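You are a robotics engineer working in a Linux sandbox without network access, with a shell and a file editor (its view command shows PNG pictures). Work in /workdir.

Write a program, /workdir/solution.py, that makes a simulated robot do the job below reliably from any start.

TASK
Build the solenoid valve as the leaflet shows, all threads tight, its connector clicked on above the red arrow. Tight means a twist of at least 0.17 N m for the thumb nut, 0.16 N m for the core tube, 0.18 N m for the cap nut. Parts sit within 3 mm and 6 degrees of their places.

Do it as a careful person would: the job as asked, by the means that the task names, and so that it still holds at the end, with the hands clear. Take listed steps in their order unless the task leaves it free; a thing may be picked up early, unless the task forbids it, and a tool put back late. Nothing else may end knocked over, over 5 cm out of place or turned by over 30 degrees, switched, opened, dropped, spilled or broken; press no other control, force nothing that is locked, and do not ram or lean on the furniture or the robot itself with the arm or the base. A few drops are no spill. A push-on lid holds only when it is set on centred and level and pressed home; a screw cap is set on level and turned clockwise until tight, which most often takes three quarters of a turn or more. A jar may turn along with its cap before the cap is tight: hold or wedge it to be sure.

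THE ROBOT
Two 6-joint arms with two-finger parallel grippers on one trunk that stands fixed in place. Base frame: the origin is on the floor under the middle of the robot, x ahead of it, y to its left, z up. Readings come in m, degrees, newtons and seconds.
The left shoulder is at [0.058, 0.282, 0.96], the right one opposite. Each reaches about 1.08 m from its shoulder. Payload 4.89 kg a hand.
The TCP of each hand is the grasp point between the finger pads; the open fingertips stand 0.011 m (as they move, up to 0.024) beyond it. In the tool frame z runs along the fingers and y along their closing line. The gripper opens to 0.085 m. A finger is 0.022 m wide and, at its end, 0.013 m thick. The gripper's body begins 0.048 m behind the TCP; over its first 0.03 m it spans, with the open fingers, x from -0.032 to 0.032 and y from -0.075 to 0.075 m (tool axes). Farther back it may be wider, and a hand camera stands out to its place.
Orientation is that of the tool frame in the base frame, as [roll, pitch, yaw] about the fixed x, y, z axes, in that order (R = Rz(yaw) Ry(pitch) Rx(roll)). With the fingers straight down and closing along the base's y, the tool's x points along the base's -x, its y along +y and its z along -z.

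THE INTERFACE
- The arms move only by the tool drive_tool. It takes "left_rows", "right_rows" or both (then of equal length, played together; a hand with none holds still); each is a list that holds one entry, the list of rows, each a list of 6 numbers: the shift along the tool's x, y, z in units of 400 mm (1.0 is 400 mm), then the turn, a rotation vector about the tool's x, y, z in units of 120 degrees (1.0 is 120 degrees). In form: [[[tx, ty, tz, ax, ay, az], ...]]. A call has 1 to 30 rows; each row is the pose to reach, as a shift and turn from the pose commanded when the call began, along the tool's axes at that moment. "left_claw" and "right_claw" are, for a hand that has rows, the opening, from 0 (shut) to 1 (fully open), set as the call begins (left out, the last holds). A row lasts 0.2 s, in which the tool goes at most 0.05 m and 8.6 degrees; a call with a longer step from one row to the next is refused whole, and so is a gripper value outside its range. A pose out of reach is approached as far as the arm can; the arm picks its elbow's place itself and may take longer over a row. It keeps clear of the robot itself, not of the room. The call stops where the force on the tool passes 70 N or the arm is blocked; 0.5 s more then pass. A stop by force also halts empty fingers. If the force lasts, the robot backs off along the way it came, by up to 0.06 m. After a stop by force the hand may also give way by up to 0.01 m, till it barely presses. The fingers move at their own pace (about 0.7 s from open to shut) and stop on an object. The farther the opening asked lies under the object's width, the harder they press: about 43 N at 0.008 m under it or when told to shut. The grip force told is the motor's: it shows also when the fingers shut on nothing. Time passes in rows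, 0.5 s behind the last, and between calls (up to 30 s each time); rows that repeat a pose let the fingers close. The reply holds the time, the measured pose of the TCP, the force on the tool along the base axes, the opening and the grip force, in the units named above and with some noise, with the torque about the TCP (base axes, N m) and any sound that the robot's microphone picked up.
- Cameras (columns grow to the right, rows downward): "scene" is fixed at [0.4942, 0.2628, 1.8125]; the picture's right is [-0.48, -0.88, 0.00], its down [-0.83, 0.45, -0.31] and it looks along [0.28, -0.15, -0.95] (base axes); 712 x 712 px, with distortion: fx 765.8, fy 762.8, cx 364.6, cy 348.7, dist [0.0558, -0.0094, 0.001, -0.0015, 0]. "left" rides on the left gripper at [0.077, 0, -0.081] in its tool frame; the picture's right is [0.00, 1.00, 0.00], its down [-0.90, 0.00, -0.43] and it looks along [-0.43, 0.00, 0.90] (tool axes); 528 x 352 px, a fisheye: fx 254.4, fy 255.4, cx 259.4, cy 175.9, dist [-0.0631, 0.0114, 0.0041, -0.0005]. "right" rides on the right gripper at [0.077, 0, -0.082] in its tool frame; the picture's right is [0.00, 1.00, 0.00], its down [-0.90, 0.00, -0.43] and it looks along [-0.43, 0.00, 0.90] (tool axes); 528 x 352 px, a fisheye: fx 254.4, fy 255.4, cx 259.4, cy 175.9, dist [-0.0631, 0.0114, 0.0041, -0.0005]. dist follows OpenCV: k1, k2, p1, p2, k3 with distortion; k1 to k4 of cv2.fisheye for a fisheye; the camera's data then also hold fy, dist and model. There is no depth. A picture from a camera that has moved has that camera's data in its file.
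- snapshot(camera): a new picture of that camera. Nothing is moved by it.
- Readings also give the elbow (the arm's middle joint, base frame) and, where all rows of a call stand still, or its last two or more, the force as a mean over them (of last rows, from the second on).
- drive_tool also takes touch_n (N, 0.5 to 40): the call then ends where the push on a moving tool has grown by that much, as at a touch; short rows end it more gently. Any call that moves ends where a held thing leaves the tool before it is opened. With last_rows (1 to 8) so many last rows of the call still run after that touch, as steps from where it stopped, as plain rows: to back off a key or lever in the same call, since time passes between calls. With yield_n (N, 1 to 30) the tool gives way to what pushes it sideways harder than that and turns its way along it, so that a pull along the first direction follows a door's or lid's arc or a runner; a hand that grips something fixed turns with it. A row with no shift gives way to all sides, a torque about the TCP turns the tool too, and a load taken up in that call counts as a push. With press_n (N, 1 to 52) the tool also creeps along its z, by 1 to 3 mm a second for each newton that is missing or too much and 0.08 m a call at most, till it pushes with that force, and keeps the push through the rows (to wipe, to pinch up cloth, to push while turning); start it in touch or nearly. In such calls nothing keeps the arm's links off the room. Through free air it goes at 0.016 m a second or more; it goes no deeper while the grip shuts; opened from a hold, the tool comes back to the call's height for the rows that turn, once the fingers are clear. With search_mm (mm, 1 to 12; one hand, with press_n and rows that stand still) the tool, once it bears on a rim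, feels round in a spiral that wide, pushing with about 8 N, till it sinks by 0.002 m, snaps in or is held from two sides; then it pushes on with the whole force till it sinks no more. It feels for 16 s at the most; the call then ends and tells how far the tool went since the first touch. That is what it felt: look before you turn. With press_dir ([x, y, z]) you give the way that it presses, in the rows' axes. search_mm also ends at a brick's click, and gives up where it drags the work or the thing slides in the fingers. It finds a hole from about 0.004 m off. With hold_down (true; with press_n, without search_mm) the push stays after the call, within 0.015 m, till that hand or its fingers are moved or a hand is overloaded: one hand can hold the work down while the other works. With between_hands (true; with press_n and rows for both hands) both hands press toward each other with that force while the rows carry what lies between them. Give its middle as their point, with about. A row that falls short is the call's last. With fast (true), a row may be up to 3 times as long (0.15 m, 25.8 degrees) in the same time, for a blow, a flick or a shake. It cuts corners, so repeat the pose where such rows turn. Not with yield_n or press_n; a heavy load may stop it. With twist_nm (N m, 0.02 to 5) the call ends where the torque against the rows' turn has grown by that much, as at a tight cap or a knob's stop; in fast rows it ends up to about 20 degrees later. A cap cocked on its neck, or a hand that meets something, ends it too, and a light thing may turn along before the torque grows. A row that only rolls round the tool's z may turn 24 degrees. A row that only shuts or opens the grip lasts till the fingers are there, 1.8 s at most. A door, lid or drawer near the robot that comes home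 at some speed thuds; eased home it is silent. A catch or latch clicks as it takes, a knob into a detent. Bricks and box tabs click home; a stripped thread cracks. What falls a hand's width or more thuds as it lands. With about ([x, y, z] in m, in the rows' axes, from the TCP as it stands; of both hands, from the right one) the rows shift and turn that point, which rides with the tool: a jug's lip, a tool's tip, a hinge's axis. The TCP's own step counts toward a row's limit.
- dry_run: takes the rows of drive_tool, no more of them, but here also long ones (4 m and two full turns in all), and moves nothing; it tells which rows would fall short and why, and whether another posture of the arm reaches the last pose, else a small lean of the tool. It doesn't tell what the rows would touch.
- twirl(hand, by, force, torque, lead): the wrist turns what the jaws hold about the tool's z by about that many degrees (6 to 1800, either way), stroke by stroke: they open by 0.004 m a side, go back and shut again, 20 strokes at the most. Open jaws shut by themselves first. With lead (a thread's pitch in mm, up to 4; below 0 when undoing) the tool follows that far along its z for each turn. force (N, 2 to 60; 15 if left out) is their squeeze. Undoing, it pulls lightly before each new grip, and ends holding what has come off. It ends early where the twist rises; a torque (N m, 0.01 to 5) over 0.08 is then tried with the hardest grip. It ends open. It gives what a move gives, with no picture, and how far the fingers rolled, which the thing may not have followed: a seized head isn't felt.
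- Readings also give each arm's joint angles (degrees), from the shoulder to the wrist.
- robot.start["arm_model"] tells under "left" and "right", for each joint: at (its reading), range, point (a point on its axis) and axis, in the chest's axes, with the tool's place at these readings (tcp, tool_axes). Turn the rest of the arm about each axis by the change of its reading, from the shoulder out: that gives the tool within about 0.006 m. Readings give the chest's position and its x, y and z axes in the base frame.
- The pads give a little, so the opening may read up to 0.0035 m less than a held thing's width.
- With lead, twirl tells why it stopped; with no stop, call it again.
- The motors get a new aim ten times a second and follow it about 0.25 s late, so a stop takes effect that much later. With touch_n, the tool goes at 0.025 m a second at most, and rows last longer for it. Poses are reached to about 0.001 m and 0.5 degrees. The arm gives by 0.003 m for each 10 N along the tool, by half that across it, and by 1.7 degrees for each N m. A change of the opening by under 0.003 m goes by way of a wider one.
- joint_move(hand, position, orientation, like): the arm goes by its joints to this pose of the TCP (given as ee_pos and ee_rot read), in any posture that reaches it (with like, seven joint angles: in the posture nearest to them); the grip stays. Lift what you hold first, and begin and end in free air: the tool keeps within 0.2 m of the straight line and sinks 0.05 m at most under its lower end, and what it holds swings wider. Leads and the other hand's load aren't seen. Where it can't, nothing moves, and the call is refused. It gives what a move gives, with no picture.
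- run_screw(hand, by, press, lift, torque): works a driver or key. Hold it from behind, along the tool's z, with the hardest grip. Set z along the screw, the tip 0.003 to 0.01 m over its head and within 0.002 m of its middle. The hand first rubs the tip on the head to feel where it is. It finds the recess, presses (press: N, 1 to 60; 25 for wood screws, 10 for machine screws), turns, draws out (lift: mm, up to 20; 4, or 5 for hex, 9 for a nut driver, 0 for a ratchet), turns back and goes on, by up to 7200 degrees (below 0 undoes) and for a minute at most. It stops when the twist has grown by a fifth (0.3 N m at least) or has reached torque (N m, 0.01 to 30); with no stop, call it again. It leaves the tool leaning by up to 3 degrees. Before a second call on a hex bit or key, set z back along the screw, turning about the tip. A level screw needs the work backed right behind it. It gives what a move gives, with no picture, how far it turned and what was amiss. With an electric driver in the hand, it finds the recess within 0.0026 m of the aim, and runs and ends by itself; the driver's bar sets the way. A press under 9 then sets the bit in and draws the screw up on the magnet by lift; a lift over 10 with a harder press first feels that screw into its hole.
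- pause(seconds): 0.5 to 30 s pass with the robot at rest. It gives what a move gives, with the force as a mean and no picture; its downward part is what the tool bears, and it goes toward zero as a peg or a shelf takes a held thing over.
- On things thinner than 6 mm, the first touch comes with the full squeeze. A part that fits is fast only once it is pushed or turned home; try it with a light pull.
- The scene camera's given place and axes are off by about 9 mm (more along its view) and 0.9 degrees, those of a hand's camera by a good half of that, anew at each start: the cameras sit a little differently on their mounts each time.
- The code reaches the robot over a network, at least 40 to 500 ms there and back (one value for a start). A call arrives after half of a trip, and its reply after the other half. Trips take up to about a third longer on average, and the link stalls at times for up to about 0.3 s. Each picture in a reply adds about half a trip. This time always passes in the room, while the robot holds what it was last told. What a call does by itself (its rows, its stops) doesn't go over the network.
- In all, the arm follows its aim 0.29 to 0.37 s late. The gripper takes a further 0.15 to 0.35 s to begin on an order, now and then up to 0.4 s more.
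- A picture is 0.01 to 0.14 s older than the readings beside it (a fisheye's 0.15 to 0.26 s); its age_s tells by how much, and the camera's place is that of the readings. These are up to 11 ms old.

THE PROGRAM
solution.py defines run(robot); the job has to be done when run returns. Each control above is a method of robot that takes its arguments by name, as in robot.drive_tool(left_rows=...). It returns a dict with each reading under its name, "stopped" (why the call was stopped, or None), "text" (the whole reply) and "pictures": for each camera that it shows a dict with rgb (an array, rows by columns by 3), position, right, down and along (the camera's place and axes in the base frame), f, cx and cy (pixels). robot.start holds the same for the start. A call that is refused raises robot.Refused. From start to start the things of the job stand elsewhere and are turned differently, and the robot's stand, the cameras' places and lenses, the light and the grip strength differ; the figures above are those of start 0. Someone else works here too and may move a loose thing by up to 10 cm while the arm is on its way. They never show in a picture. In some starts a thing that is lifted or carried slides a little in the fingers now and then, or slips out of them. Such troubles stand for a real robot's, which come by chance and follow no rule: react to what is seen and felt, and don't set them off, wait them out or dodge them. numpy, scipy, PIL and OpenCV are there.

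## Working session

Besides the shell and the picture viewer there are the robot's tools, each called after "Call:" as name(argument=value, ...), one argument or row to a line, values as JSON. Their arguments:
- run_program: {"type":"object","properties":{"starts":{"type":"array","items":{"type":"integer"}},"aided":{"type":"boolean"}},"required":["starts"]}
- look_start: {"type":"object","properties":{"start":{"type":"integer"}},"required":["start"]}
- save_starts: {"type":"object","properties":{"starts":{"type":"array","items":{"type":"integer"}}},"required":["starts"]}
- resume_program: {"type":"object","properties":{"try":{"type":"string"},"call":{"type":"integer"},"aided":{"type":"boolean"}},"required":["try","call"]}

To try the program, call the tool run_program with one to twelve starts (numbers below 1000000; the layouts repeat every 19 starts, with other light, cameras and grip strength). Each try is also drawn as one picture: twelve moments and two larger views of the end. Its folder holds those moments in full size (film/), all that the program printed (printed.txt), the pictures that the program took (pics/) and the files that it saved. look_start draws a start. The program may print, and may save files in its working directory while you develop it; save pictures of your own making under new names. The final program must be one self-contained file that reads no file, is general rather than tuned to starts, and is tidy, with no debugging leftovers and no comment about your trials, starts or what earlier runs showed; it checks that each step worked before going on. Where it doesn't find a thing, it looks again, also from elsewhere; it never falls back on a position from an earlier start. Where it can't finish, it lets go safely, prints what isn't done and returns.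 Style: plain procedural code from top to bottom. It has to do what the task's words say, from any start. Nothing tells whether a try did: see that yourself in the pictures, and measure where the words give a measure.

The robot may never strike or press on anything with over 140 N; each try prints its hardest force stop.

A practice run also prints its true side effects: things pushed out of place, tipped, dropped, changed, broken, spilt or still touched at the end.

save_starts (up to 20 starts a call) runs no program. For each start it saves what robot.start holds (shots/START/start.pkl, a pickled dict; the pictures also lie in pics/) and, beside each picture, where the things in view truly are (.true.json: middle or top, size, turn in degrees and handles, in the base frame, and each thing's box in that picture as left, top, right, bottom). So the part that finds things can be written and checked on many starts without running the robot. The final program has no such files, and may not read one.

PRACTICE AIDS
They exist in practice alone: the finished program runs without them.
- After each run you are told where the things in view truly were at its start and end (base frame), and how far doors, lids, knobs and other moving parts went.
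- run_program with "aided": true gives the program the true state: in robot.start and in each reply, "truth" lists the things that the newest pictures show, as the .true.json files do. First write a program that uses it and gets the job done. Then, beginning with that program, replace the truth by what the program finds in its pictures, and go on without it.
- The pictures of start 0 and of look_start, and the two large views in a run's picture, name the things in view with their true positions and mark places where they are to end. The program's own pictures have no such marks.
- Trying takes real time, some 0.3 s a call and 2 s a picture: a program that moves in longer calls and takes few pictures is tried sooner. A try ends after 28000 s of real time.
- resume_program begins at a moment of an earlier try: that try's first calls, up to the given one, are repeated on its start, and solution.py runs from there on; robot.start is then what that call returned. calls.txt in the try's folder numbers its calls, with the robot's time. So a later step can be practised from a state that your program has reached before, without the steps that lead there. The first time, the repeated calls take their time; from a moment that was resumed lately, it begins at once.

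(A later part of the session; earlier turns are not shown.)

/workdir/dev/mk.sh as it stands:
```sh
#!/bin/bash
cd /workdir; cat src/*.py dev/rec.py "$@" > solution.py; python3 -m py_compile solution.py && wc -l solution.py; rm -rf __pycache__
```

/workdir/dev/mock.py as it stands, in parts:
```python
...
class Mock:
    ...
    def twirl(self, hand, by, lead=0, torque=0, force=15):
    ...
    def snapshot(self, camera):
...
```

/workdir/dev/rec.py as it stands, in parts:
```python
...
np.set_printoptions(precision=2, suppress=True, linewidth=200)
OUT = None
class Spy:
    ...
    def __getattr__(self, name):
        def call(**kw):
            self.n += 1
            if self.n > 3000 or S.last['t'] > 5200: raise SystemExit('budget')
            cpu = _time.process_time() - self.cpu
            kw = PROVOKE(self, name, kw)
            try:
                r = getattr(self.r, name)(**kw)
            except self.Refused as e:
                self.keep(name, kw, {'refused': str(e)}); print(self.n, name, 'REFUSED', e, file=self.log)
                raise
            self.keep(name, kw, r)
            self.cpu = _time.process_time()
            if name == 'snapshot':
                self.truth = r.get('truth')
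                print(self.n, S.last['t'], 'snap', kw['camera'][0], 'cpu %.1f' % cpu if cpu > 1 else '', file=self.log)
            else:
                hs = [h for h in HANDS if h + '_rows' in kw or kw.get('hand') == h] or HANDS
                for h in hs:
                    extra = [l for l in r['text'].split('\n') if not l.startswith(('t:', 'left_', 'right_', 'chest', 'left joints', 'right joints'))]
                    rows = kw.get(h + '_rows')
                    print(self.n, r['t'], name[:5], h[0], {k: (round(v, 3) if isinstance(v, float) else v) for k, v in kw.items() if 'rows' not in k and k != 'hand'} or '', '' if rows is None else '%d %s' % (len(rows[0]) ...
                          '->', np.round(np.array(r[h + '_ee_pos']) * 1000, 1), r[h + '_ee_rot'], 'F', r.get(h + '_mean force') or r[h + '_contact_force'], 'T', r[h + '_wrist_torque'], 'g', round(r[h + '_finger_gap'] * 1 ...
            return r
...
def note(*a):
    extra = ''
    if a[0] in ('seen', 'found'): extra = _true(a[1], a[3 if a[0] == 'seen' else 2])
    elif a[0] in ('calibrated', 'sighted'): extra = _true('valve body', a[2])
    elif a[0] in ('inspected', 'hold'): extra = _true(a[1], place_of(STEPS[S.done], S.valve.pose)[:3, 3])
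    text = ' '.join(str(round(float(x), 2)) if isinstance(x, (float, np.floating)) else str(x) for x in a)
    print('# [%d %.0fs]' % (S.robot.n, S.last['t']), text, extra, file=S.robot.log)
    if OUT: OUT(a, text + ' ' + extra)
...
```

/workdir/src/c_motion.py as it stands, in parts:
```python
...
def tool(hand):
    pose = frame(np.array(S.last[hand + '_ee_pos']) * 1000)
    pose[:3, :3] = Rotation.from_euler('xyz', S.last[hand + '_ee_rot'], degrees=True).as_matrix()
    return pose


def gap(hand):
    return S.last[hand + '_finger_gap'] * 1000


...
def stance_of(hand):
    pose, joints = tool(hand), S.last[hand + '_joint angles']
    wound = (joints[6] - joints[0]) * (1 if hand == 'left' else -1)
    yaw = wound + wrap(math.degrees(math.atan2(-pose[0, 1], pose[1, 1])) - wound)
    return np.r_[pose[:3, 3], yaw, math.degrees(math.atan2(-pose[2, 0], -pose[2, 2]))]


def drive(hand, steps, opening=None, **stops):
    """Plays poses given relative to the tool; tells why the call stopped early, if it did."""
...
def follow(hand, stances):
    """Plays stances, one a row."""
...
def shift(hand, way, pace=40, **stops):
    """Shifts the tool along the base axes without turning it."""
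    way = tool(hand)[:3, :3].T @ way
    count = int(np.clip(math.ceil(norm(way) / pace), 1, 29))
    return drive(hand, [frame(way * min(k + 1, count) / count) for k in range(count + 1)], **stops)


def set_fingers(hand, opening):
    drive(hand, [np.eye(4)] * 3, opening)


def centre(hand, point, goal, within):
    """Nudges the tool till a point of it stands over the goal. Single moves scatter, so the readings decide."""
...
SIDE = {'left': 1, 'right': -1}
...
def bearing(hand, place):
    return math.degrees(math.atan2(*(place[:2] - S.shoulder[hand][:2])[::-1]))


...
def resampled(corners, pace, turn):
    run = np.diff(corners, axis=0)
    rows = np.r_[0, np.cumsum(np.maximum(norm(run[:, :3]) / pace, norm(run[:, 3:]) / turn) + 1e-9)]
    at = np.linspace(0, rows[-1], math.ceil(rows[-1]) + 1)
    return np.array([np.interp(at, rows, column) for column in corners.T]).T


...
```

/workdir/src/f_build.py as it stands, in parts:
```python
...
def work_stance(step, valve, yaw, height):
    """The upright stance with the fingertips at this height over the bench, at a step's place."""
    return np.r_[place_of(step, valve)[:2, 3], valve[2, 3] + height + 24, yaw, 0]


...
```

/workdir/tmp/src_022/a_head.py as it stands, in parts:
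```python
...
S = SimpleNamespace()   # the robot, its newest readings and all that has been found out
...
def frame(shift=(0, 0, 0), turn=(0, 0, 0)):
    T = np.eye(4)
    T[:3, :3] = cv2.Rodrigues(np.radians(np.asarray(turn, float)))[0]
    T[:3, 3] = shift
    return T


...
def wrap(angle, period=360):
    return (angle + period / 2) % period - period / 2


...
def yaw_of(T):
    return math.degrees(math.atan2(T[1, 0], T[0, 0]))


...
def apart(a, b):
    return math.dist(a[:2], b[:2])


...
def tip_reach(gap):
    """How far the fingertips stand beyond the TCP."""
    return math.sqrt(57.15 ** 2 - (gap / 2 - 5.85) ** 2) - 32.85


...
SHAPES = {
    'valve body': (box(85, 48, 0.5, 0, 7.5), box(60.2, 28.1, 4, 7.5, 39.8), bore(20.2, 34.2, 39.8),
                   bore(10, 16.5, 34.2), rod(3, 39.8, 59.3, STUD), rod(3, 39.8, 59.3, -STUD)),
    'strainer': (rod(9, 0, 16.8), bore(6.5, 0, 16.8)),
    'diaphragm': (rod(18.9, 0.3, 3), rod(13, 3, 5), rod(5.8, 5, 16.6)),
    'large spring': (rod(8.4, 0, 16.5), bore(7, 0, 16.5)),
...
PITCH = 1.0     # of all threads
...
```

```bash
cd /workdir; cat > dev/tq.py <<'E'

# ---- tightness experiments
def _yaws(hand, name):
    S.robot.snapshot(camera=hand)
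    p = tool(hand)[:3, 3] / 1000
    near = [t for t in S.robot.truth if t['name'] in (name, 'core tube') and apart(t['centre'], p) < 0.01]
    return '<' + ' '.join('%s%.0f' % (t['name'][:2], t['yaw']) for t in near) + '>'

def _extra():
    return ' | '.join(l for l in S.last['text'].split('\n') if not l.startswith(('t:', 'left_', 'right_', 'chest', 'left joints', 'right joints')))[:150]

def _grip(hand, step, shut=True, turn=15):
    valve, width = S.sighted[hand], 2 * max(prism[2] for prism in SHAPES[step.name])
    facing = bearing(hand, valve[:3, 3]) + 9 * SIDE[hand]
    stance = work_stance(step, valve, facing + wrap(yaw_of(valve) + turn - facing, 180), step.rim + tip_reach(width) - 24)
    set_fingers(hand, width + 9)
    follow(hand, resampled(np.array([stance_of(hand), np.r_[stance[:2], tool(hand)[2, 3], stance[3:]]]), 5, 7))
    centre(hand, np.zeros(3), stance, 0.6)
    shift(hand, (0, 0, stance[2] - tool(hand)[2, 3]), 3, touch_n=5)
    if shut: set_fingers(hand, 0)

def _curve(hand, step, way, count):
    _grip(hand, step, turn=10 * way)
    out, a0 = [_yaws(hand, step.name), 'g%.1f' % gap(hand)], stance_of(hand)[3]
    for k in range(count):
        drive(hand, [frame(turn=(0, 0, way * s)) for s in (0.5, 1, 1)])
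        tz = [S.last[hand + '_wrist_torque'][2]]
        drive(hand, [np.eye(4)])
        tz.append(S.last[hand + '_wrist_torque'][2])
        out.append('%.0f:%.0f,%.0f' % (a0 - stance_of(hand)[3], 100 * tz[0], 100 * tz[1]))
        if k % 4 == 3: out.append(_yaws(hand, step.name))
        if abs(tz[0]) > 0.7: break
    note('TQ curve', step.name, way, ' '.join(out))

def _twirls(hand, step, torques, **kw):
    for torque in torques:
        _grip(hand, step, False)
        y = _yaws(hand, step.name)
        S.last = S.robot.twirl(hand=hand, by=120, lead=PITCH, torque=torque, **kw)
        note('TQ twirl', step.name, torque, kw, y, '->', _yaws(hand, step.name), _extra())

def _drives(hand, step, torques, pace=1):
    for torque in torques:
        _grip(hand, step)
        y, a0, g = _yaws(hand, step.name), stance_of(hand)[3], gap(hand)
        drive(hand, [frame(turn=(0, 0, pace * (angle + 1))) for angle in range(30 // pace)], twist_nm=torque)
        note('TQ drive', step.name, torque, pace, 'g%.1f>%.1f' % (g, gap(hand)), 'went %.1f' % (a0 - stance_of(hand)[3]), S.last[hand + '_wrist_torque'], _extra()[:60], y, '->', _yaws(hand, step.name))

_screw = screw
def screw(hand, step):
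    _screw(hand, step)
    if step is not STEPS[-1]: return
    note('TQ normal', _yaws(hand, step.name))
    for what in _PLAN:
        if what == 'T': _twirls(hand, step, (0.26, 0.35, 0.5, 0.8, 1.5))
        if what == 'F': _twirls(hand, step, (0.26, 0.35, 0.5, 0.8), force=60)
        if what == 'D': _drives(hand, step, (0.16, 0.2, 0.24, 0.28, 0.35, 0.45, 0.6))
        if what == 'Q': _drives(hand, step, (0.24, 0.3, 0.4, 0.6), 5)
        if what == 'B': _curve(hand, step, -2, 20)
        if what == 'C': _curve(hand, step, 2, 24)
    raise SystemExit('experiment over')

_built = _run
def _run(robot):
    global STEPS, _PLAN
    body = [t for t in robot.start['truth'] if t['name'] == 'valve body'][0]['centre']
    nut, nut2, tube, cap = range(5), (3, 4), (3, 8), (3, 8, 9, 10, 11)
    table = {(825, 127): (nut, 'TB'), (766, -104): (nut, 'DB'), (761, -136): (nut, 'BC'), (700, -130): (nut2, 'FBCC'),
             (716, -130): (nut2, 'QDB'), (716, -51): (nut2, 'TBCCT'),
             (712, -164): (tube, 'BCT'), (766, -6): (tube, 'TBD'), (775, 136): (cap, 'TB'), (727, 5): (cap, 'DB'), (767, 79): (cap, 'BC'),
             (817, -110): (cap, 'FB')}
    picks, _PLAN = table[min(table, key=lambda k: apart(k, np.array(body) * 1000))]
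    STEPS = tuple(STEPS[i] for i in picks)
    _built(robot)
E
sed -i "s/S.last\['t'\] > 5200/S.last['t'] > BUDGET/; s/^OUT = None/OUT = None; BUDGET = 5200/" dev/rec.py; echo "BUDGET = 1350" >> dev/tq.py; dev/mk.sh dev/tq.py; cat tmp/m1.py | head -30
```

```text
1817 solution.py
import sys; sys.path.insert(0,'/workdir/dev')
from mock import *
trial(int(sys.argv[1]), None)
```

```bash
cd /workdir; ls runs | tail -6; wc -l solution.py; tail -22 solution.py | cut -c1-160; grep -n BUDGET solution.py
```

```text
022_start117
022_start118
023_start107
023_start114
023_start85
023_start99
1817 solution.py
    for what in _PLAN:
        if what == 'T': _twirls(hand, step, (0.26, 0.35, 0.5, 0.8, 1.5))
        if what == 'F': _twirls(hand, step, (0.26, 0.35, 0.5, 0.8), force=60)
        if what == 'D': _drives(hand, step, (0.16, 0.2, 0.24, 0.28, 0.35, 0.45, 0.6))
        if what == 'Q': _drives(hand, step, (0.24, 0.3, 0.4, 0.6), 5)
        if what == 'B': _curve(hand, step, -2, 20)
        if what == 'C': _curve(hand, step, 2, 24)
    raise SystemExit('experiment over')

_built = _run
def _run(robot):
    global STEPS, _PLAN
    body = [t for t in robot.start['truth'] if t['name'] == 'valve body'][0]['centre']
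    nut, nut2, tube, cap = range(5), (3, 4), (3, 8), (3, 8, 9, 10, 11)
    table = {(825, 127): (nut, 'TB'), (766, -104): (nut, 'DB'), (761, -136): (nut, 'BC'), (700, -130): (nut2, 'FBCC'),
             (716, -130): (nut2, 'QDB'), (716, -51): (nut2, 'TBCCT'),
             (712, -164): (tube, 'BCT'), (766, -6): (tube, 'TBD'), (775, 136): (cap, 'TB'), (727, 5): (cap, 'DB'), (767, 79): (cap, 'BC'),
             (817, -110): (cap, 'FB')}
    picks, _PLAN = table[min(table, key=lambda k: apart(k, np.array(body) * 1000))]
    STEPS = tuple(STEPS[i] for i in picks)
    _built(robot)
BUDGET = 1350
1682:OUT = None; BUDGET = 5200
1696:            if self.n > 3000 or S.last['t'] > BUDGET: raise SystemExit('budget')
1817:BUDGET = 1350
```

Call:
run_program(
  starts=[96,97,102,109,100,111,104,103,114,107,99,101],
  aided=true,
)

```text
start 96: the program ran to its end; ended at 925 s after 353 calls; force stops 0; side effects: sv nut1 is still touched; picture: runs/024_start96/film.png
truly, at the start (base frame, m): valve body middle [0.825, 0.127, 0.77], turned -159.0 degrees; strainer middle [0.87, 0.237, 0.748], turned -88.0 degrees; diaphragm middle [0.841, 0.305, 0.748], turned 101.0 degrees; large spring middle [0.761, 0.287, 0.748], turned -103.0 degrees; valve bonnet middle [0.826, 0.466, 0.755], turned 20.0 degrees; plunger middle [0.642, 0.194, 0.759], turned -19.0 degrees; small spring middle [0.801, -0.159, 0.747], turned 91.0 degrees; valve coil middle [0.652, -0.016, 0.761], turned -141.0 degrees; coil ring middle [0.848, -0.287, 0.744], turned -96.0 degrees; thumb nut middle [0.7, 0.392, 0.751], turned -27.0 degrees; thumb nut middle [0.793, -0.116, 0.751], turned -27.0 degrees; core tube middle [0.731, -0.101, 0.777], turned -75.0 degrees; cap nut middle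 [0.719, -0.409, 0.747], turned 93.0 degrees; connector middle [0.666, -0.222, 0.755], turned 19.0 degrees
truly, at the end (base frame, m): valve body middle [0.825, 0.127, 0.77], turned -159.0 degrees; valve bonnet middle [0.824, 0.127, 0.795], turned 21.0 degrees; plunger middle [0.642, 0.194, 0.759], turned -19.0 degrees; small spring middle [0.801, -0.159, 0.747], turned 91.0 degrees; valve coil middle [0.652, -0.016, 0.761], turned -141.0 degrees; coil ring middle [0.848, -0.287, 0.744], turned -96.0 degrees; thumb nut middle [0.78, 0.11, 0.799], turned -38.0 degrees; thumb nut middle [0.834, -0.077, 0.751], turned -28.0 degrees; core tube middle [0.732, -0.101, 0.777], turned -75.0 degrees; cap nut middle [0.719, -0.409, 0.747], turned 93.0 degrees; connector middle [0.666, -0.222, 0.755], turned 19.0 degrees; leaflet middle [1.051, 0.002, 0.873], turned -87.0 degrees
Traceback (most recent call last):
  File "solution.py", line 1739, in run
    _run(Spy(robot))
    ~~~~^^^^^^^^^^^^
  File "solution.py", line 1816, in _run
    _built(robot)
    ~~~~~~^^^^^^^
  File "solution.py", line 1665, in run
    build(STEPS[S.done])
    ~~~~~^^^^^^^^^^^^^^^
  File "solution.py", line 1619, in build
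    screw(hand, step)
    ~~~~~^^^^^^^^^^^^
  File "solution.py", line 1803, in screw
    raise SystemExit('experiment over')
SystemExit: experiment over

start 97: the program ran to its end; ended at 958 s after 368 calls; force stops 0; side effects: sv nut2 is still touched; picture: runs/024_start97/film.png
truly, at the start (base frame, m): valve body middle [0.766, -0.104, 0.77], turned -94.0 degrees; strainer middle [0.636, 0.163, 0.748], turned -155.0 degrees; diaphragm middle [0.888, -0.087, 0.748], turned 88.0 degrees; large spring middle [0.672, -0.162, 0.748], turned -35.0 degrees; valve bonnet middle [0.75, 0.079, 0.755], turned 86.0 degrees; plunger middle [1.052, -0.388, 0.759], turned -118.0 degrees; small spring middle [0.67, 0.039, 0.747], turned 169.0 degrees; valve coil middle [0.733, -0.269, 0.761], turned -76.0 degrees; coil ring middle [0.819, -0.326, 0.744], turned -141.0 degrees; thumb nut middle [0.817, 0.257, 0.751], turned -74.0 degrees; thumb nut middle [0.66, -0.076, 0.751], turned 164.0 degrees; core tube middle [0.677, -0.342, 0.777], turned -54.0 degrees; cap nut middle [0.629, -0.194, 0.747], turned 88.0 degrees; connector middle [0.769, -0.432, 0.755], turned -122.0 degrees
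truly, at the end (base frame, m): valve body middle [0.766, -0.104, 0.77], turned -94.0 degrees; valve bonnet middle [0.767, -0.104, 0.795], turned 86.0 degrees; plunger middle [1.052, -0.388, 0.759], turned -118.0 degrees; small spring middle [0.67, 0.039, 0.747], turned 169.0 degrees; valve coil middle [0.733, -0.269, 0.761], turned -76.0 degrees; coil ring middle [0.819, -0.326, 0.744], turned -141.0 degrees; thumb nut middle [0.817, 0.257, 0.751], turned -74.0 degrees; thumb nut middle [0.763, -0.152, 0.799], turned 178.0 degrees; core tube middle [0.677, -0.342, 0.777], turned -54.0 degrees; cap nut middle [0.629, -0.194, 0.747], turned 88.0 degrees; leaflet middle [1.043, -0.106, 0.873], turned -91.0 degrees
Traceback (most recent call last):
  File "solution.py", line 1739, in run
    _run(Spy(robot))
    ~~~~^^^^^^^^^^^^
  File "solution.py", line 1816, in _run
    _built(robot)
    ~~~~~~^^^^^^^
  File "solution.py", line 1665, in run
    build(STEPS[S.done])
    ~~~~~^^^^^^^^^^^^^^^
  File "solution.py", line 1619, in build
    screw(hand, step)
    ~~~~~^^^^^^^^^^^^
  File "solution.py", line 1803, in screw
    raise SystemExit('experiment over')
SystemExit: experiment over

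start 102: the program ran to its end; ended at 867 s after 353 calls; force stops 0; side effects: sv nut2 is still touched; picture: runs/024_start102/film.png
truly, at the start (base frame, m): valve body middle [0.761, -0.136, 0.77], turned -59.0 degrees; strainer middle [0.782, 0.157, 0.748], turned -128.0 degrees; diaphragm middle [0.788, 0.315, 0.748], turned -45.0 degrees; large spring middle [0.946, 0.096, 0.748], turned 151.0 degrees; valve bonnet middle [0.77, 0.432, 0.755], turned -144.0 degrees; plunger middle [0.625, -0.306, 0.759], turned -77.0 degrees; small spring middle [0.75, -0.301, 0.747], turned -72.0 degrees; valve coil middle [0.698, 0.078, 0.761], turned -6.0 degrees; coil ring middle [0.893, -0.253, 0.744], turned 44.0 degrees; thumb nut middle [0.81, 0.04, 0.751], turned -134.0 degrees; thumb nut middle [0.676, 0.328, 0.751], turned 50.0 degrees; core tube middle [0.627, -0.105, 0.777], turned -49.0 degrees; cap nut middle [0.712, -0.357, 0.747], turned -139.0 degrees; connector middle [0.899, -0.161, 0.755], turned 56.0 degrees
truly, at the end (base frame, m): valve body middle [0.761, -0.136, 0.77], turned -59.0 degrees; valve bonnet middle [0.761, -0.137, 0.795], turned -59.0 degrees; plunger middle [0.625, -0.306, 0.759], turned -77.0 degrees; valve coil middle [0.698, 0.078, 0.761], turned -6.0 degrees; coil ring middle [0.893, -0.253, 0.744], turned 44.0 degrees; thumb nut middle [0.81, 0.04, 0.751], turned -134.0 degrees; thumb nut middle [0.785, -0.177, 0.799], turned 39.0 degrees; core tube middle [0.627, -0.105, 0.777], turned -49.0 degrees; connector middle [0.899, -0.161, 0.755], turned 56.0 degrees; leaflet middle [1.096, -0.039, 0.873], turned -84.0 degrees; wire reel middle [1.15, -0.42, 0.78], turned -70.0 degrees
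Traceback (most recent call last):
  File "solution.py", line 1739, in run
    _run(Spy(robot))
    ~~~~^^^^^^^^^^^^
  File "solution.py", line 1816, in _run
    _built(robot)
    ~~~~~~^^^^^^^
  File "solution.py", line 1665, in run
    build(STEPS[S.done])
    ~~~~~^^^^^^^^^^^^^^^
  File "solution.py", line 1619, in build
    screw(hand, step)
    ~~~~~^^^^^^^^^^^^
  File "solution.py", line 1803, in screw
    raise SystemExit('experiment over')
SystemExit: experiment over

start 109: the program ran to its end; ended at 743 s after 324 calls; force stops 0; side effects: sv nut1 is still touched; picture: runs/024_start109/film.png
truly, at the start (base frame, m): valve body middle [0.7, -0.13, 0.77], turned 114.0 degrees; strainer middle [0.766, 0.081, 0.748], turned -123.0 degrees; diaphragm middle [0.663, 0.109, 0.748], turned 14.0 degrees; large spring middle [0.775, 0.016, 0.748], turned 179.0 degrees; valve bonnet middle [0.76, 0.342, 0.755], turned -50.0 degrees; plunger middle [0.682, -0.404, 0.759], turned -147.0 degrees; small spring middle [0.752, -0.304, 0.747], turned 179.0 degrees; valve coil middle [0.964, -0.361, 0.761], turned -162.0 degrees; coil ring middle [0.831, -0.242, 0.744], turned 115.0 degrees; thumb nut middle [0.674, 0.029, 0.751], turned -82.0 degrees; thumb nut middle [0.882, 0.071, 0.751], turned 29.0 degrees; core tube middle [0.708, -0.34, 0.777], turned 179.0 degrees; cap nut middle [0.86, -0.495, 0.747], turned 2.0 degrees; connector middle [0.881, -0.039, 0.755], turned 70.0 degrees
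truly, at the end (base frame, m): valve body middle [0.699, -0.13, 0.77], turned 114.0 degrees; strainer middle [0.766, 0.081, 0.748], turned -123.0 degrees; diaphragm middle [0.663, 0.109, 0.748], turned 14.0 degrees; large spring middle [0.775, 0.016, 0.748], turned 179.0 degrees; valve bonnet middle [0.7, -0.129, 0.795], turned -66.0 degrees; plunger middle [0.682, -0.404, 0.759], turned -147.0 degrees; small spring middle [0.752, -0.304, 0.747], turned 179.0 degrees; valve coil middle [0.964, -0.361, 0.761], turned -162.0 degrees; coil ring middle [0.831, -0.242, 0.744], turned 115.0 degrees; thumb nut middle [0.68, -0.086, 0.799], turned -101.0 degrees; thumb nut middle [0.882, 0.071, 0.751], turned 29.0 degrees; core tube middle [0.708, -0.34, 0.777], turned 179.0 degrees; cap nut middle [0.86, -0.495, 0.747], turned 2.0 degrees; connector middle [0.881, -0.039, 0.755], turned 70.0 degrees; leaflet middle [1.071, -0.054, 0.873], turned -97.0 degrees
Traceback (most recent call last):
  File "solution.py", line 1739, in run
    _run(Spy(robot))
    ~~~~^^^^^^^^^^^^
  File "solution.py", line 1816, in _run
    _built(robot)
    ~~~~~~^^^^^^^
  File "solution.py", line 1665, in run
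    build(STEPS[S.done])
    ~~~~~^^^^^^^^^^^^^^^
  File "solution.py", line 1619, in build
    screw(hand, step)
    ~~~~~^^^^^^^^^^^^
  File "solution.py", line 1803, in screw
    raise SystemExit('experiment over')
SystemExit: experiment over

start 100: the program ran to its end; ended at 790 s after 271 calls; force stops 0; side effects: sv nut1 is still touched; picture: runs/024_start100/film.png
truly, at the start (base frame, m): valve body middle [0.716, -0.13, 0.77], turned -72.0 degrees; strainer middle [0.645, 0.119, 0.748], turned 139.0 degrees; diaphragm middle [0.852, -0.041, 0.748], turned 146.0 degrees; large spring middle [0.82, 0.241, 0.748], turned -91.0 degrees; valve bonnet middle [0.734, 0.403, 0.755], turned -131.0 degrees; plunger middle [0.776, -0.291, 0.759], turned 150.0 degrees; small spring middle [0.928, -0.263, 0.747], turned -58.0 degrees; valve coil middle [0.923, -0.381, 0.761], turned 59.0 degrees; coil ring middle [0.915, -0.02, 0.744], turned -106.0 degrees; thumb nut middle [0.672, 0.28, 0.751], turned 82.0 degrees; thumb nut middle [0.617, 0.17, 0.751], turned 47.0 degrees; core tube middle [0.68, 0.028, 0.777], turned 0.0 degrees; cap nut middle [0.84, -0.179, 0.747], turned -26.0 degrees; connector middle [0.659, -0.289, 0.755], turned -92.0 degrees
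truly, at the end (base frame, m): valve body middle [0.716, -0.13, 0.77], turned -72.0 degrees; strainer middle [0.645, 0.119, 0.748], turned 139.0 degrees; diaphragm middle [0.852, -0.041, 0.748], turned 146.0 degrees; large spring middle [0.82, 0.241, 0.748], turned -91.0 degrees; valve bonnet middle [0.717, -0.13, 0.795], turned -72.0 degrees; plunger middle [0.776, -0.291, 0.759], turned 150.0 degrees; small spring middle [0.928, -0.263, 0.747], turned -58.0 degrees; valve coil middle [0.923, -0.381, 0.761], turned 59.0 degrees; coil ring middle [0.915, -0.02, 0.744], turned -106.0 degrees; thumb nut middle [0.731, -0.175, 0.799], turned 80.0 degrees; thumb nut middle [0.617, 0.17, 0.751], turned 47.0 degrees; core tube middle [0.68, 0.028, 0.777], turned 0.0 degrees; cap nut middle [0.84, -0.179, 0.747], turned -26.0 degrees; connector middle [0.659, -0.289, 0.755], turned -92.0 degrees; leaflet middle [1.083, 0.041, 0.873], turned -83.0 degrees
Traceback (most recent call last):
  File "solution.py", line 1739, in run
    _run(Spy(robot))
    ~~~~^^^^^^^^^^^^
  File "solution.py", line 1816, in _run
    _built(robot)
    ~~~~~~^^^^^^^
  File "solution.py", line 1665, in run
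    build(STEPS[S.done])
    ~~~~~^^^^^^^^^^^^^^^
  File "solution.py", line 1619, in build
    screw(hand, step)
    ~~~~~^^^^^^^^^^^^
  File "solution.py", line 1803, in screw
    raise SystemExit('experiment over')
SystemExit: experiment over

start 111: the program ran to its end; ended at 1006 s after 373 calls; force stops 0; side effects: sv bonnet is still touched; picture: runs/024_start111/film.png
truly, at the start (base frame, m): valve body middle [0.716, -0.051, 0.77], turned 38.0 degrees; strainer middle [0.92, -0.016, 0.748], turned 90.0 degrees; diaphragm middle [0.903, 0.148, 0.748], turned -88.0 degrees; large spring middle [0.82, 0.129, 0.748], turned -47.0 degrees; valve bonnet middle [0.745, 0.232, 0.755], turned 92.0 degrees; plunger middle [0.838, -0.319, 0.759], turned 170.0 degrees; valve coil middle [0.87, -0.583, 0.761], turned 93.0 degrees; coil ring middle [0.759, -0.531, 0.744], turned 94.0 degrees; thumb nut middle [0.678, 0.294, 0.751], turned 44.0 degrees; thumb nut middle [0.877, -0.102, 0.751], turned -36.0 degrees; core tube middle [0.851, -0.174, 0.777], turned 159.0 degrees; cap nut middle [0.782, -0.246, 0.747], turned 54.0 degrees; connector middle [0.913, -0.291, 0.755], turned -11.0 degrees
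truly, at the end (base frame, m): valve body middle [0.716, -0.051, 0.77], turned 38.0 degrees; strainer middle [0.92, -0.016, 0.748], turned 90.0 degrees; diaphragm middle [0.903, 0.148, 0.748], turned -88.0 degrees; large spring middle [0.82, 0.129, 0.748], turned -47.0 degrees; valve bonnet middle [0.716, -0.051, 0.795], turned 38.0 degrees; plunger middle [0.838, -0.319, 0.759], turned 170.0 degrees; small spring middle [0.733, -0.214, 0.747], turned 128.0 degrees; valve coil middle [0.87, -0.583, 0.761], turned 93.0 degrees; coil ring middle [0.759, -0.531, 0.744], turned 94.0 degrees; thumb nut middle [0.754, -0.021, 0.799], turned 1.0 degrees; thumb nut middle [0.877, -0.102, 0.751], turned -36.0 degrees; core tube middle [0.851, -0.174, 0.777], turned 159.0 degrees; cap nut middle [0.782, -0.246, 0.747], turned 54.0 degrees; connector middle [0.913, -0.291, 0.755], turned -11.0 degrees; leaflet middle [1.086, -0.064, 0.873], turned -78.0 degrees
Traceback (most recent call last):
  File "solution.py", line 1739, in run
    _run(Spy(robot))
    ~~~~^^^^^^^^^^^^
  File "solution.py", line 1816, in _run
    _built(robot)
    ~~~~~~^^^^^^^
  File "solution.py", line 1665, in run
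    build(STEPS[S.done])
    ~~~~~^^^^^^^^^^^^^^^
  File "solution.py", line 1619, in build
    screw(hand, step)
    ~~~~~^^^^^^^^^^^^
  File "solution.py", line 1803, in screw
    raise SystemExit('experiment over')
SystemExit: experiment over

start 104: the program ran to its end; ended at 643 s after 262 calls; force stops 0; side effects: none; picture: runs/024_start104/film.png
truly, at the start (base frame, m): valve body middle [0.712, -0.164, 0.77], turned 162.0 degrees; strainer middle [0.721, -0.028, 0.748], turned -118.0 degrees; diaphragm middle [0.835, 0.086, 0.748], turned -27.0 degrees; large spring middle [0.745, 0.225, 0.748], turned 36.0 degrees; valve bonnet middle [0.859, -0.094, 0.755], turned 87.0 degrees; plunger middle [0.724, -0.468, 0.759], turned -146.0 degrees; small spring middle [0.623, -0.274, 0.747], turned 63.0 degrees; valve coil middle [0.84, -0.407, 0.761], turned -164.0 degrees; coil ring middle [0.727, -0.409, 0.744], turned 153.0 degrees; thumb nut middle [0.804, 0.167, 0.751], turned 73.0 degrees; thumb nut middle [0.705, 0.316, 0.751], turned -124.0 degrees; core tube middle [0.661, -0.328, 0.777], turned -148.0 degrees; cap nut middle [0.873, -0.251, 0.747], turned -62.0 degrees; connector middle [0.761, -0.286, 0.755], turned 15.0 degrees
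truly, at the end (base frame, m): valve body middle [0.712, -0.164, 0.77], turned 162.0 degrees; strainer middle [0.721, -0.028, 0.748], turned -118.0 degrees; diaphragm middle [0.835, 0.086, 0.748], turned -27.0 degrees; large spring middle [0.745, 0.225, 0.748], turned 36.0 degrees; valve bonnet middle [0.712, -0.164, 0.795], turned -19.0 degrees; plunger middle [0.724, -0.468, 0.759], turned -146.0 degrees; small spring middle [0.623, -0.274, 0.747], turned 63.0 degrees; valve coil middle [0.84, -0.407, 0.761], turned -164.0 degrees; coil ring middle [0.727, -0.409, 0.744], turned 153.0 degrees; thumb nut middle [0.804, 0.167, 0.751], turned 73.0 degrees; thumb nut middle [0.705, 0.316, 0.751], turned -124.0 degrees; core tube middle [0.712, -0.164, 0.839], turned -139.0 degrees; cap nut middle [0.873, -0.251, 0.747], turned -62.0 degrees; connector middle [0.761, -0.286, 0.755], turned 15.0 degrees; leaflet middle [1.074, -0.104, 0.873], turned -79.0 degrees
Traceback (most recent call last):
  File "solution.py", line 1739, in run
    _run(Spy(robot))
    ~~~~^^^^^^^^^^^^
  File "solution.py", line 1816, in _run
    _built(robot)
    ~~~~~~^^^^^^^
  File "solution.py", line 1665, in run
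    build(STEPS[S.done])
    ~~~~~^^^^^^^^^^^^^^^
  File "solution.py", line 1619, in build
    screw(hand, step)
    ~~~~~^^^^^^^^^^^^
  File "solution.py", line 1803, in screw
    raise SystemExit('experiment over')
SystemExit: experiment over

start 103: the program ran to its end; ended at 1008 s after 351 calls; force stops 0; side effects: sv tube is still touched; picture: runs/024_start103/film.png
truly, at the start (base frame, m): valve body middle [0.766, -0.006, 0.77], turned 100.0 degrees; strainer middle [1.01, 0.152, 0.748], turned -160.0 degrees; diaphragm middle [0.763, 0.298, 0.748], turned 62.0 degrees; large spring middle [1.014, 0.208, 0.748], turned -174.0 degrees; valve bonnet middle [0.936, 0.043, 0.755], turned -80.0 degrees; plunger middle [0.802, -0.205, 0.759], turned 72.0 degrees; small spring middle [0.685, -0.423, 0.747], turned 117.0 degrees; valve coil middle [0.932, -0.319, 0.761], turned 130.0 degrees; coil ring middle [0.833, -0.345, 0.744], turned 111.0 degrees; thumb nut middle [0.846, 0.183, 0.751], turned -13.0 degrees; thumb nut middle [0.885, -0.174, 0.751], turned 164.0 degrees; core tube middle [0.824, -0.28, 0.777], turned 94.0 degrees; cap nut middle [0.787, -0.512, 0.747], turned 100.0 degrees; connector middle [0.93, -0.417, 0.755], turned -34.0 degrees
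truly, at the end (base frame, m): valve body middle [0.767, -0.006, 0.77], turned 100.0 degrees; strainer middle [1.01, 0.152, 0.748], turned -160.0 degrees; diaphragm middle [0.763, 0.298, 0.748], turned 62.0 degrees; large spring middle [1.014, 0.208, 0.748], turned -174.0 degrees; valve bonnet middle [0.767, -0.006, 0.795], turned -81.0 degrees; plunger middle [0.802, -0.205, 0.759], turned 72.0 degrees; small spring middle [0.685, -0.423, 0.747], turned 117.0 degrees; valve coil middle [0.932, -0.319, 0.761], turned 130.0 degrees; coil ring middle [0.833, -0.345, 0.744], turned 111.0 degrees; thumb nut middle [0.846, 0.183, 0.751], turned -13.0 degrees; thumb nut middle [0.885, -0.174, 0.751], turned 164.0 degrees; core tube middle [0.767, -0.006, 0.839], turned 114.0 degrees; cap nut middle [0.787, -0.512, 0.747], turned 100.0 degrees; connector middle [0.93, -0.417, 0.755], turned -34.0 degrees; leaflet middle [1.134, -0.14, 0.873], turned -79.0 degrees
Traceback (most recent call last):
  File "solution.py", line 1739, in run
    _run(Spy(robot))
    ~~~~^^^^^^^^^^^^
  File "solution.py", line 1816, in _run
    _built(robot)
    ~~~~~~^^^^^^^
  File "solution.py", line 1665, in run
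    build(STEPS[S.done])
    ~~~~~^^^^^^^^^^^^^^^
  File "solution.py", line 1619, in build
    screw(hand, step)
    ~~~~~^^^^^^^^^^^^
  File "solution.py", line 1803, in screw
    raise SystemExit('experiment over')
SystemExit: experiment over

start 114: the program ran to its end; ended at 1227 s after 400 calls; force stops 0; side effects: sv cap is still touched; picture: runs/024_start114/film.png
truly, at the start (base frame, m): valve body middle [0.775, 0.136, 0.77], turned -17.0 degrees; strainer middle [0.643, 0.008, 0.748], turned -50.0 degrees; diaphragm middle [0.829, 0.361, 0.748], turned -73.0 degrees; large spring middle [0.797, 0.426, 0.748], turned -179.0 degrees; valve bonnet middle [0.671, 0.365, 0.755], turned 61.0 degrees; plunger middle [0.841, -0.124, 0.759], turned -3.0 degrees; small spring middle [0.829, -0.241, 0.747], turned 36.0 degrees; valve coil middle [0.729, -0.04, 0.761], turned 53.0 degrees; coil ring middle [0.755, -0.179, 0.744], turned 22.0 degrees; thumb nut middle [0.761, 0.356, 0.751], turned 53.0 degrees; thumb nut middle [0.647, 0.139, 0.751], turned -143.0 degrees; core tube middle [0.888, -0.299, 0.777], turned 84.0 degrees; cap nut middle [0.828, -0.39, 0.747], turned 43.0 degrees; connector middle [0.673, -0.254, 0.755], turned 178.0 degrees
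truly, at the end (base frame, m): valve body middle [0.775, 0.136, 0.77], turned -17.0 degrees; strainer middle [0.643, 0.008, 0.748], turned -50.0 degrees; diaphragm middle [0.829, 0.361, 0.748], turned -73.0 degrees; large spring middle [0.797, 0.426, 0.748], turned -179.0 degrees; valve bonnet middle [0.775, 0.136, 0.795], turned -16.0 degrees; plunger middle [0.841, -0.124, 0.759], turned -3.0 degrees; small spring middle [0.829, -0.241, 0.747], turned 36.0 degrees; valve coil middle [0.779, 0.122, 0.836], turned 19.0 degrees; coil ring middle [0.774, 0.135, 0.862], turned 39.0 degrees; thumb nut middle [0.761, 0.356, 0.751], turned 53.0 degrees; thumb nut middle [0.647, 0.139, 0.751], turned -143.0 degrees; core tube middle [0.775, 0.135, 0.839], turned 102.0 degrees; cap nut middle [0.775, 0.135, 0.874], turned 47.0 degrees; connector middle [0.673, -0.254, 0.755], turned 178.0 degrees; leaflet middle [1.081, -0.032, 0.873], turned -111.0 degrees
Traceback (most recent call last):
  File "solution.py", line 1739, in run
    _run(Spy(robot))
    ~~~~^^^^^^^^^^^^
  File "solution.py", line 1816, in _run
    _built(robot)
    ~~~~~~^^^^^^^
  File "solution.py", line 1665, in run
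    build(STEPS[S.done])
    ~~~~~^^^^^^^^^^^^^^^
  File "solution.py", line 1619, in build
    screw(hand, step)
    ~~~~~^^^^^^^^^^^^
  File "solution.py", line 1803, in screw
    raise SystemExit('experiment over')
SystemExit: experiment over

start 107: the program ran to its end; ended at 953 s after 343 calls; force stops 0; side effects: sv cap is still touched; picture: runs/024_start107/film.png
truly, at the start (base frame, m): valve body middle [0.727, 0.005, 0.77], turned 95.0 degrees; strainer middle [0.744, 0.364, 0.748], turned 155.0 degrees; diaphragm middle [0.811, 0.226, 0.748], turned 61.0 degrees; large spring middle [0.678, 0.427, 0.748], turned 67.0 degrees; valve bonnet middle [0.871, 0.061, 0.755], turned 64.0 degrees; plunger middle [0.745, -0.375, 0.759], turned 153.0 degrees; small spring middle [0.82, -0.275, 0.747], turned 141.0 degrees; valve coil middle [0.92, -0.387, 0.761], turned -163.0 degrees; coil ring middle [0.783, -0.123, 0.744], turned 49.0 degrees; thumb nut middle [0.82, 0.375, 0.751], turned -157.0 degrees; thumb nut middle [0.879, 0.195, 0.751], turned 154.0 degrees; core tube middle [0.678, -0.292, 0.777], turned -1.0 degrees; cap nut middle [1.023, -0.2, 0.747], turned 88.0 degrees; connector middle [1.003, -0.282, 0.755], turned -58.0 degrees
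truly, at the end (base frame, m): valve body middle [0.727, 0.005, 0.77], turned 95.0 degrees; strainer middle [0.744, 0.364, 0.748], turned 155.0 degrees; diaphragm middle [0.811, 0.226, 0.748], turned 61.0 degrees; large spring middle [0.678, 0.427, 0.748], turned 67.0 degrees; valve bonnet middle [0.727, 0.005, 0.795], turned 96.0 degrees; plunger middle [0.745, -0.375, 0.759], turned 153.0 degrees; small spring middle [0.82, -0.275, 0.747], turned 141.0 degrees; valve coil middle [0.738, 0.013, 0.836], turned 126.0 degrees; coil ring middle [0.727, 0.006, 0.862], turned 65.0 degrees; thumb nut middle [0.82, 0.375, 0.751], turned -157.0 degrees; thumb nut middle [0.879, 0.195, 0.751], turned 154.0 degrees; core tube middle [0.727, 0.005, 0.839], turned 54.0 degrees; cap nut middle [0.727, 0.005, 0.874], turned 39.0 degrees; connector middle [1.003, -0.282, 0.755], turned -58.0 degrees; leaflet middle [1.106, 0.118, 0.873], turned -102.0 degrees
Traceback (most recent call last):
  File "solution.py", line 1739, in run
    _run(Spy(robot))
    ~~~~^^^^^^^^^^^^
  File "solution.py", line 1816, in _run
    _built(robot)
    ~~~~~~^^^^^^^
  File "solution.py", line 1665, in run
    build(STEPS[S.done])
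    ~~~~~^^^^^^^^^^^^^^^
  File "solution.py", line 1619, in build
    screw(hand, step)
    ~~~~~^^^^^^^^^^^^
  File "solution.py", line 1803, in screw
    raise SystemExit('experiment over')
SystemExit: experiment over

start 99: the program ran to its end; ended at 1030 s after 327 calls; force stops 0; side effects: sv cap is still touched; picture: runs/024_start99/film.png
truly, at the start (base frame, m): valve body middle [0.767, 0.079, 0.77], turned 85.0 degrees; strainer middle [0.697, 0.323, 0.748], turned 7.0 degrees; diaphragm middle [0.877, 0.171, 0.748], turned -161.0 degrees; large spring middle [0.754, 0.313, 0.748], turned 173.0 degrees; valve bonnet middle [0.89, 0.284, 0.755], turned 22.0 degrees; plunger middle [0.655, 0.113, 0.759], turned -97.0 degrees; small spring middle [0.732, -0.33, 0.747], turned -15.0 degrees; valve coil middle [0.812, -0.07, 0.761], turned 11.0 degrees; coil ring middle [0.788, -0.224, 0.744], turned -174.0 degrees; thumb nut middle [0.626, 0.041, 0.751], turned 29.0 degrees; thumb nut middle [0.651, 0.166, 0.751], turned 169.0 degrees; core tube middle [0.896, -0.334, 0.777], turned 173.0 degrees; cap nut middle [0.702, -0.086, 0.747], turned -82.0 degrees; connector middle [0.637, -0.32, 0.755], turned -104.0 degrees
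truly, at the end (base frame, m): valve body middle [0.767, 0.079, 0.77], turned 85.0 degrees; strainer middle [0.697, 0.323, 0.748], turned 7.0 degrees; diaphragm middle [0.877, 0.171, 0.748], turned -161.0 degrees; large spring middle [0.754, 0.313, 0.748], turned 173.0 degrees; valve bonnet middle [0.767, 0.08, 0.795], turned 83.0 degrees; plunger middle [0.655, 0.113, 0.759], turned -97.0 degrees; small spring middle [0.732, -0.33, 0.747], turned -15.0 degrees; valve coil middle [0.781, 0.079, 0.836], turned 88.0 degrees; coil ring middle [0.767, 0.08, 0.862], turned -174.0 degrees; thumb nut middle [0.626, 0.041, 0.751], turned 29.0 degrees; thumb nut middle [0.651, 0.166, 0.751], turned 169.0 degrees; core tube middle [0.767, 0.08, 0.839], turned 170.0 degrees; cap nut middle [0.767, 0.08, 0.873], turned -120.0 degrees; connector middle [0.637, -0.32, 0.755], turned -104.0 degrees; leaflet middle [1.071, -0.076, 0.873], turned -98.0 degrees
Traceback (most recent call last):
  File "solution.py", line 1739, in run
    _run(Spy(robot))
    ~~~~^^^^^^^^^^^^
  File "solution.py", line 1816, in _run
    _built(robot)
    ~~~~~~^^^^^^^
  File "solution.py", line 1665, in run
    build(STEPS[S.done])
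    ~~~~~^^^^^^^^^^^^^^^
  File "solution.py", line 1619, in build
    screw(hand, step)
    ~~~~~^^^^^^^^^^^^
  File "solution.py", line 1803, in screw
    raise SystemExit('experiment over')
SystemExit: experiment over

start 101: the program ran to its end; ended at 943 s after 287 calls; force stops 0; side effects: sv cap is still touched; picture: runs/024_start101/film.png
truly, at the start (base frame, m): valve body middle [0.817, -0.11, 0.77], turned 52.0 degrees; strainer middle [0.729, 0.061, 0.748], turned 90.0 degrees; diaphragm middle [0.84, 0.057, 0.748], turned 142.0 degrees; large spring middle [0.623, 0.282, 0.748], turned -127.0 degrees; valve bonnet middle [0.714, 0.153, 0.755], turned -89.0 degrees; plunger middle [0.769, -0.281, 0.759], turned 17.0 degrees; small spring middle [0.722, -0.325, 0.747], turned 34.0 degrees; valve coil middle [0.656, -0.481, 0.761], turned 90.0 degrees; coil ring middle [0.939, -0.447, 0.744], turned 56.0 degrees; thumb nut middle [0.913, 0.102, 0.751], turned 61.0 degrees; thumb nut middle [0.831, 0.238, 0.751], turned 62.0 degrees; core tube middle [0.683, -0.132, 0.777], turned -91.0 degrees; cap nut middle [0.686, -0.083, 0.747], turned -95.0 degrees; connector middle [0.854, -0.332, 0.755], turned -34.0 degrees
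truly, at the end (base frame, m): valve body middle [0.817, -0.11, 0.77], turned 52.0 degrees; strainer middle [0.729, 0.061, 0.748], turned 90.0 degrees; diaphragm middle [0.84, 0.057, 0.748], turned 142.0 degrees; large spring middle [0.623, 0.282, 0.748], turned -127.0 degrees; valve bonnet middle [0.818, -0.109, 0.795], turned -127.0 degrees; plunger middle [0.769, -0.281, 0.759], turned 17.0 degrees; small spring middle [0.722, -0.325, 0.747], turned 34.0 degrees; valve coil middle [0.831, -0.11, 0.836], turned 88.0 degrees; coil ring middle [0.818, -0.109, 0.862], turned 78.0 degrees; thumb nut middle [0.913, 0.102, 0.751], turned 61.0 degrees; thumb nut middle [0.831, 0.238, 0.751], turned 62.0 degrees; core tube middle [0.818, -0.109, 0.839], turned -48.0 degrees; cap nut middle [0.818, -0.109, 0.874], turned -65.0 degrees; connector middle [0.854, -0.332, 0.755], turned -34.0 degrees; leaflet middle [1.068, -0.093, 0.873], turned -89.0 degrees
Traceback (most recent call last):
  File "solution.py", line 1739, in run
    _run(Spy(robot))
    ~~~~^^^^^^^^^^^^
  File "solution.py", line 1816, in _run
    _built(robot)
    ~~~~~~^^^^^^^
  File "solution.py", line 1665, in run
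    build(STEPS[S.done])
    ~~~~~^^^^^^^^^^^^^^^
  File "solution.py", line 1619, in build
    screw(hand, step)
    ~~~~~^^^^^^^^^^^^
  File "solution.py", line 1803, in screw
    raise SystemExit('experiment over')
SystemExit: experiment over
```

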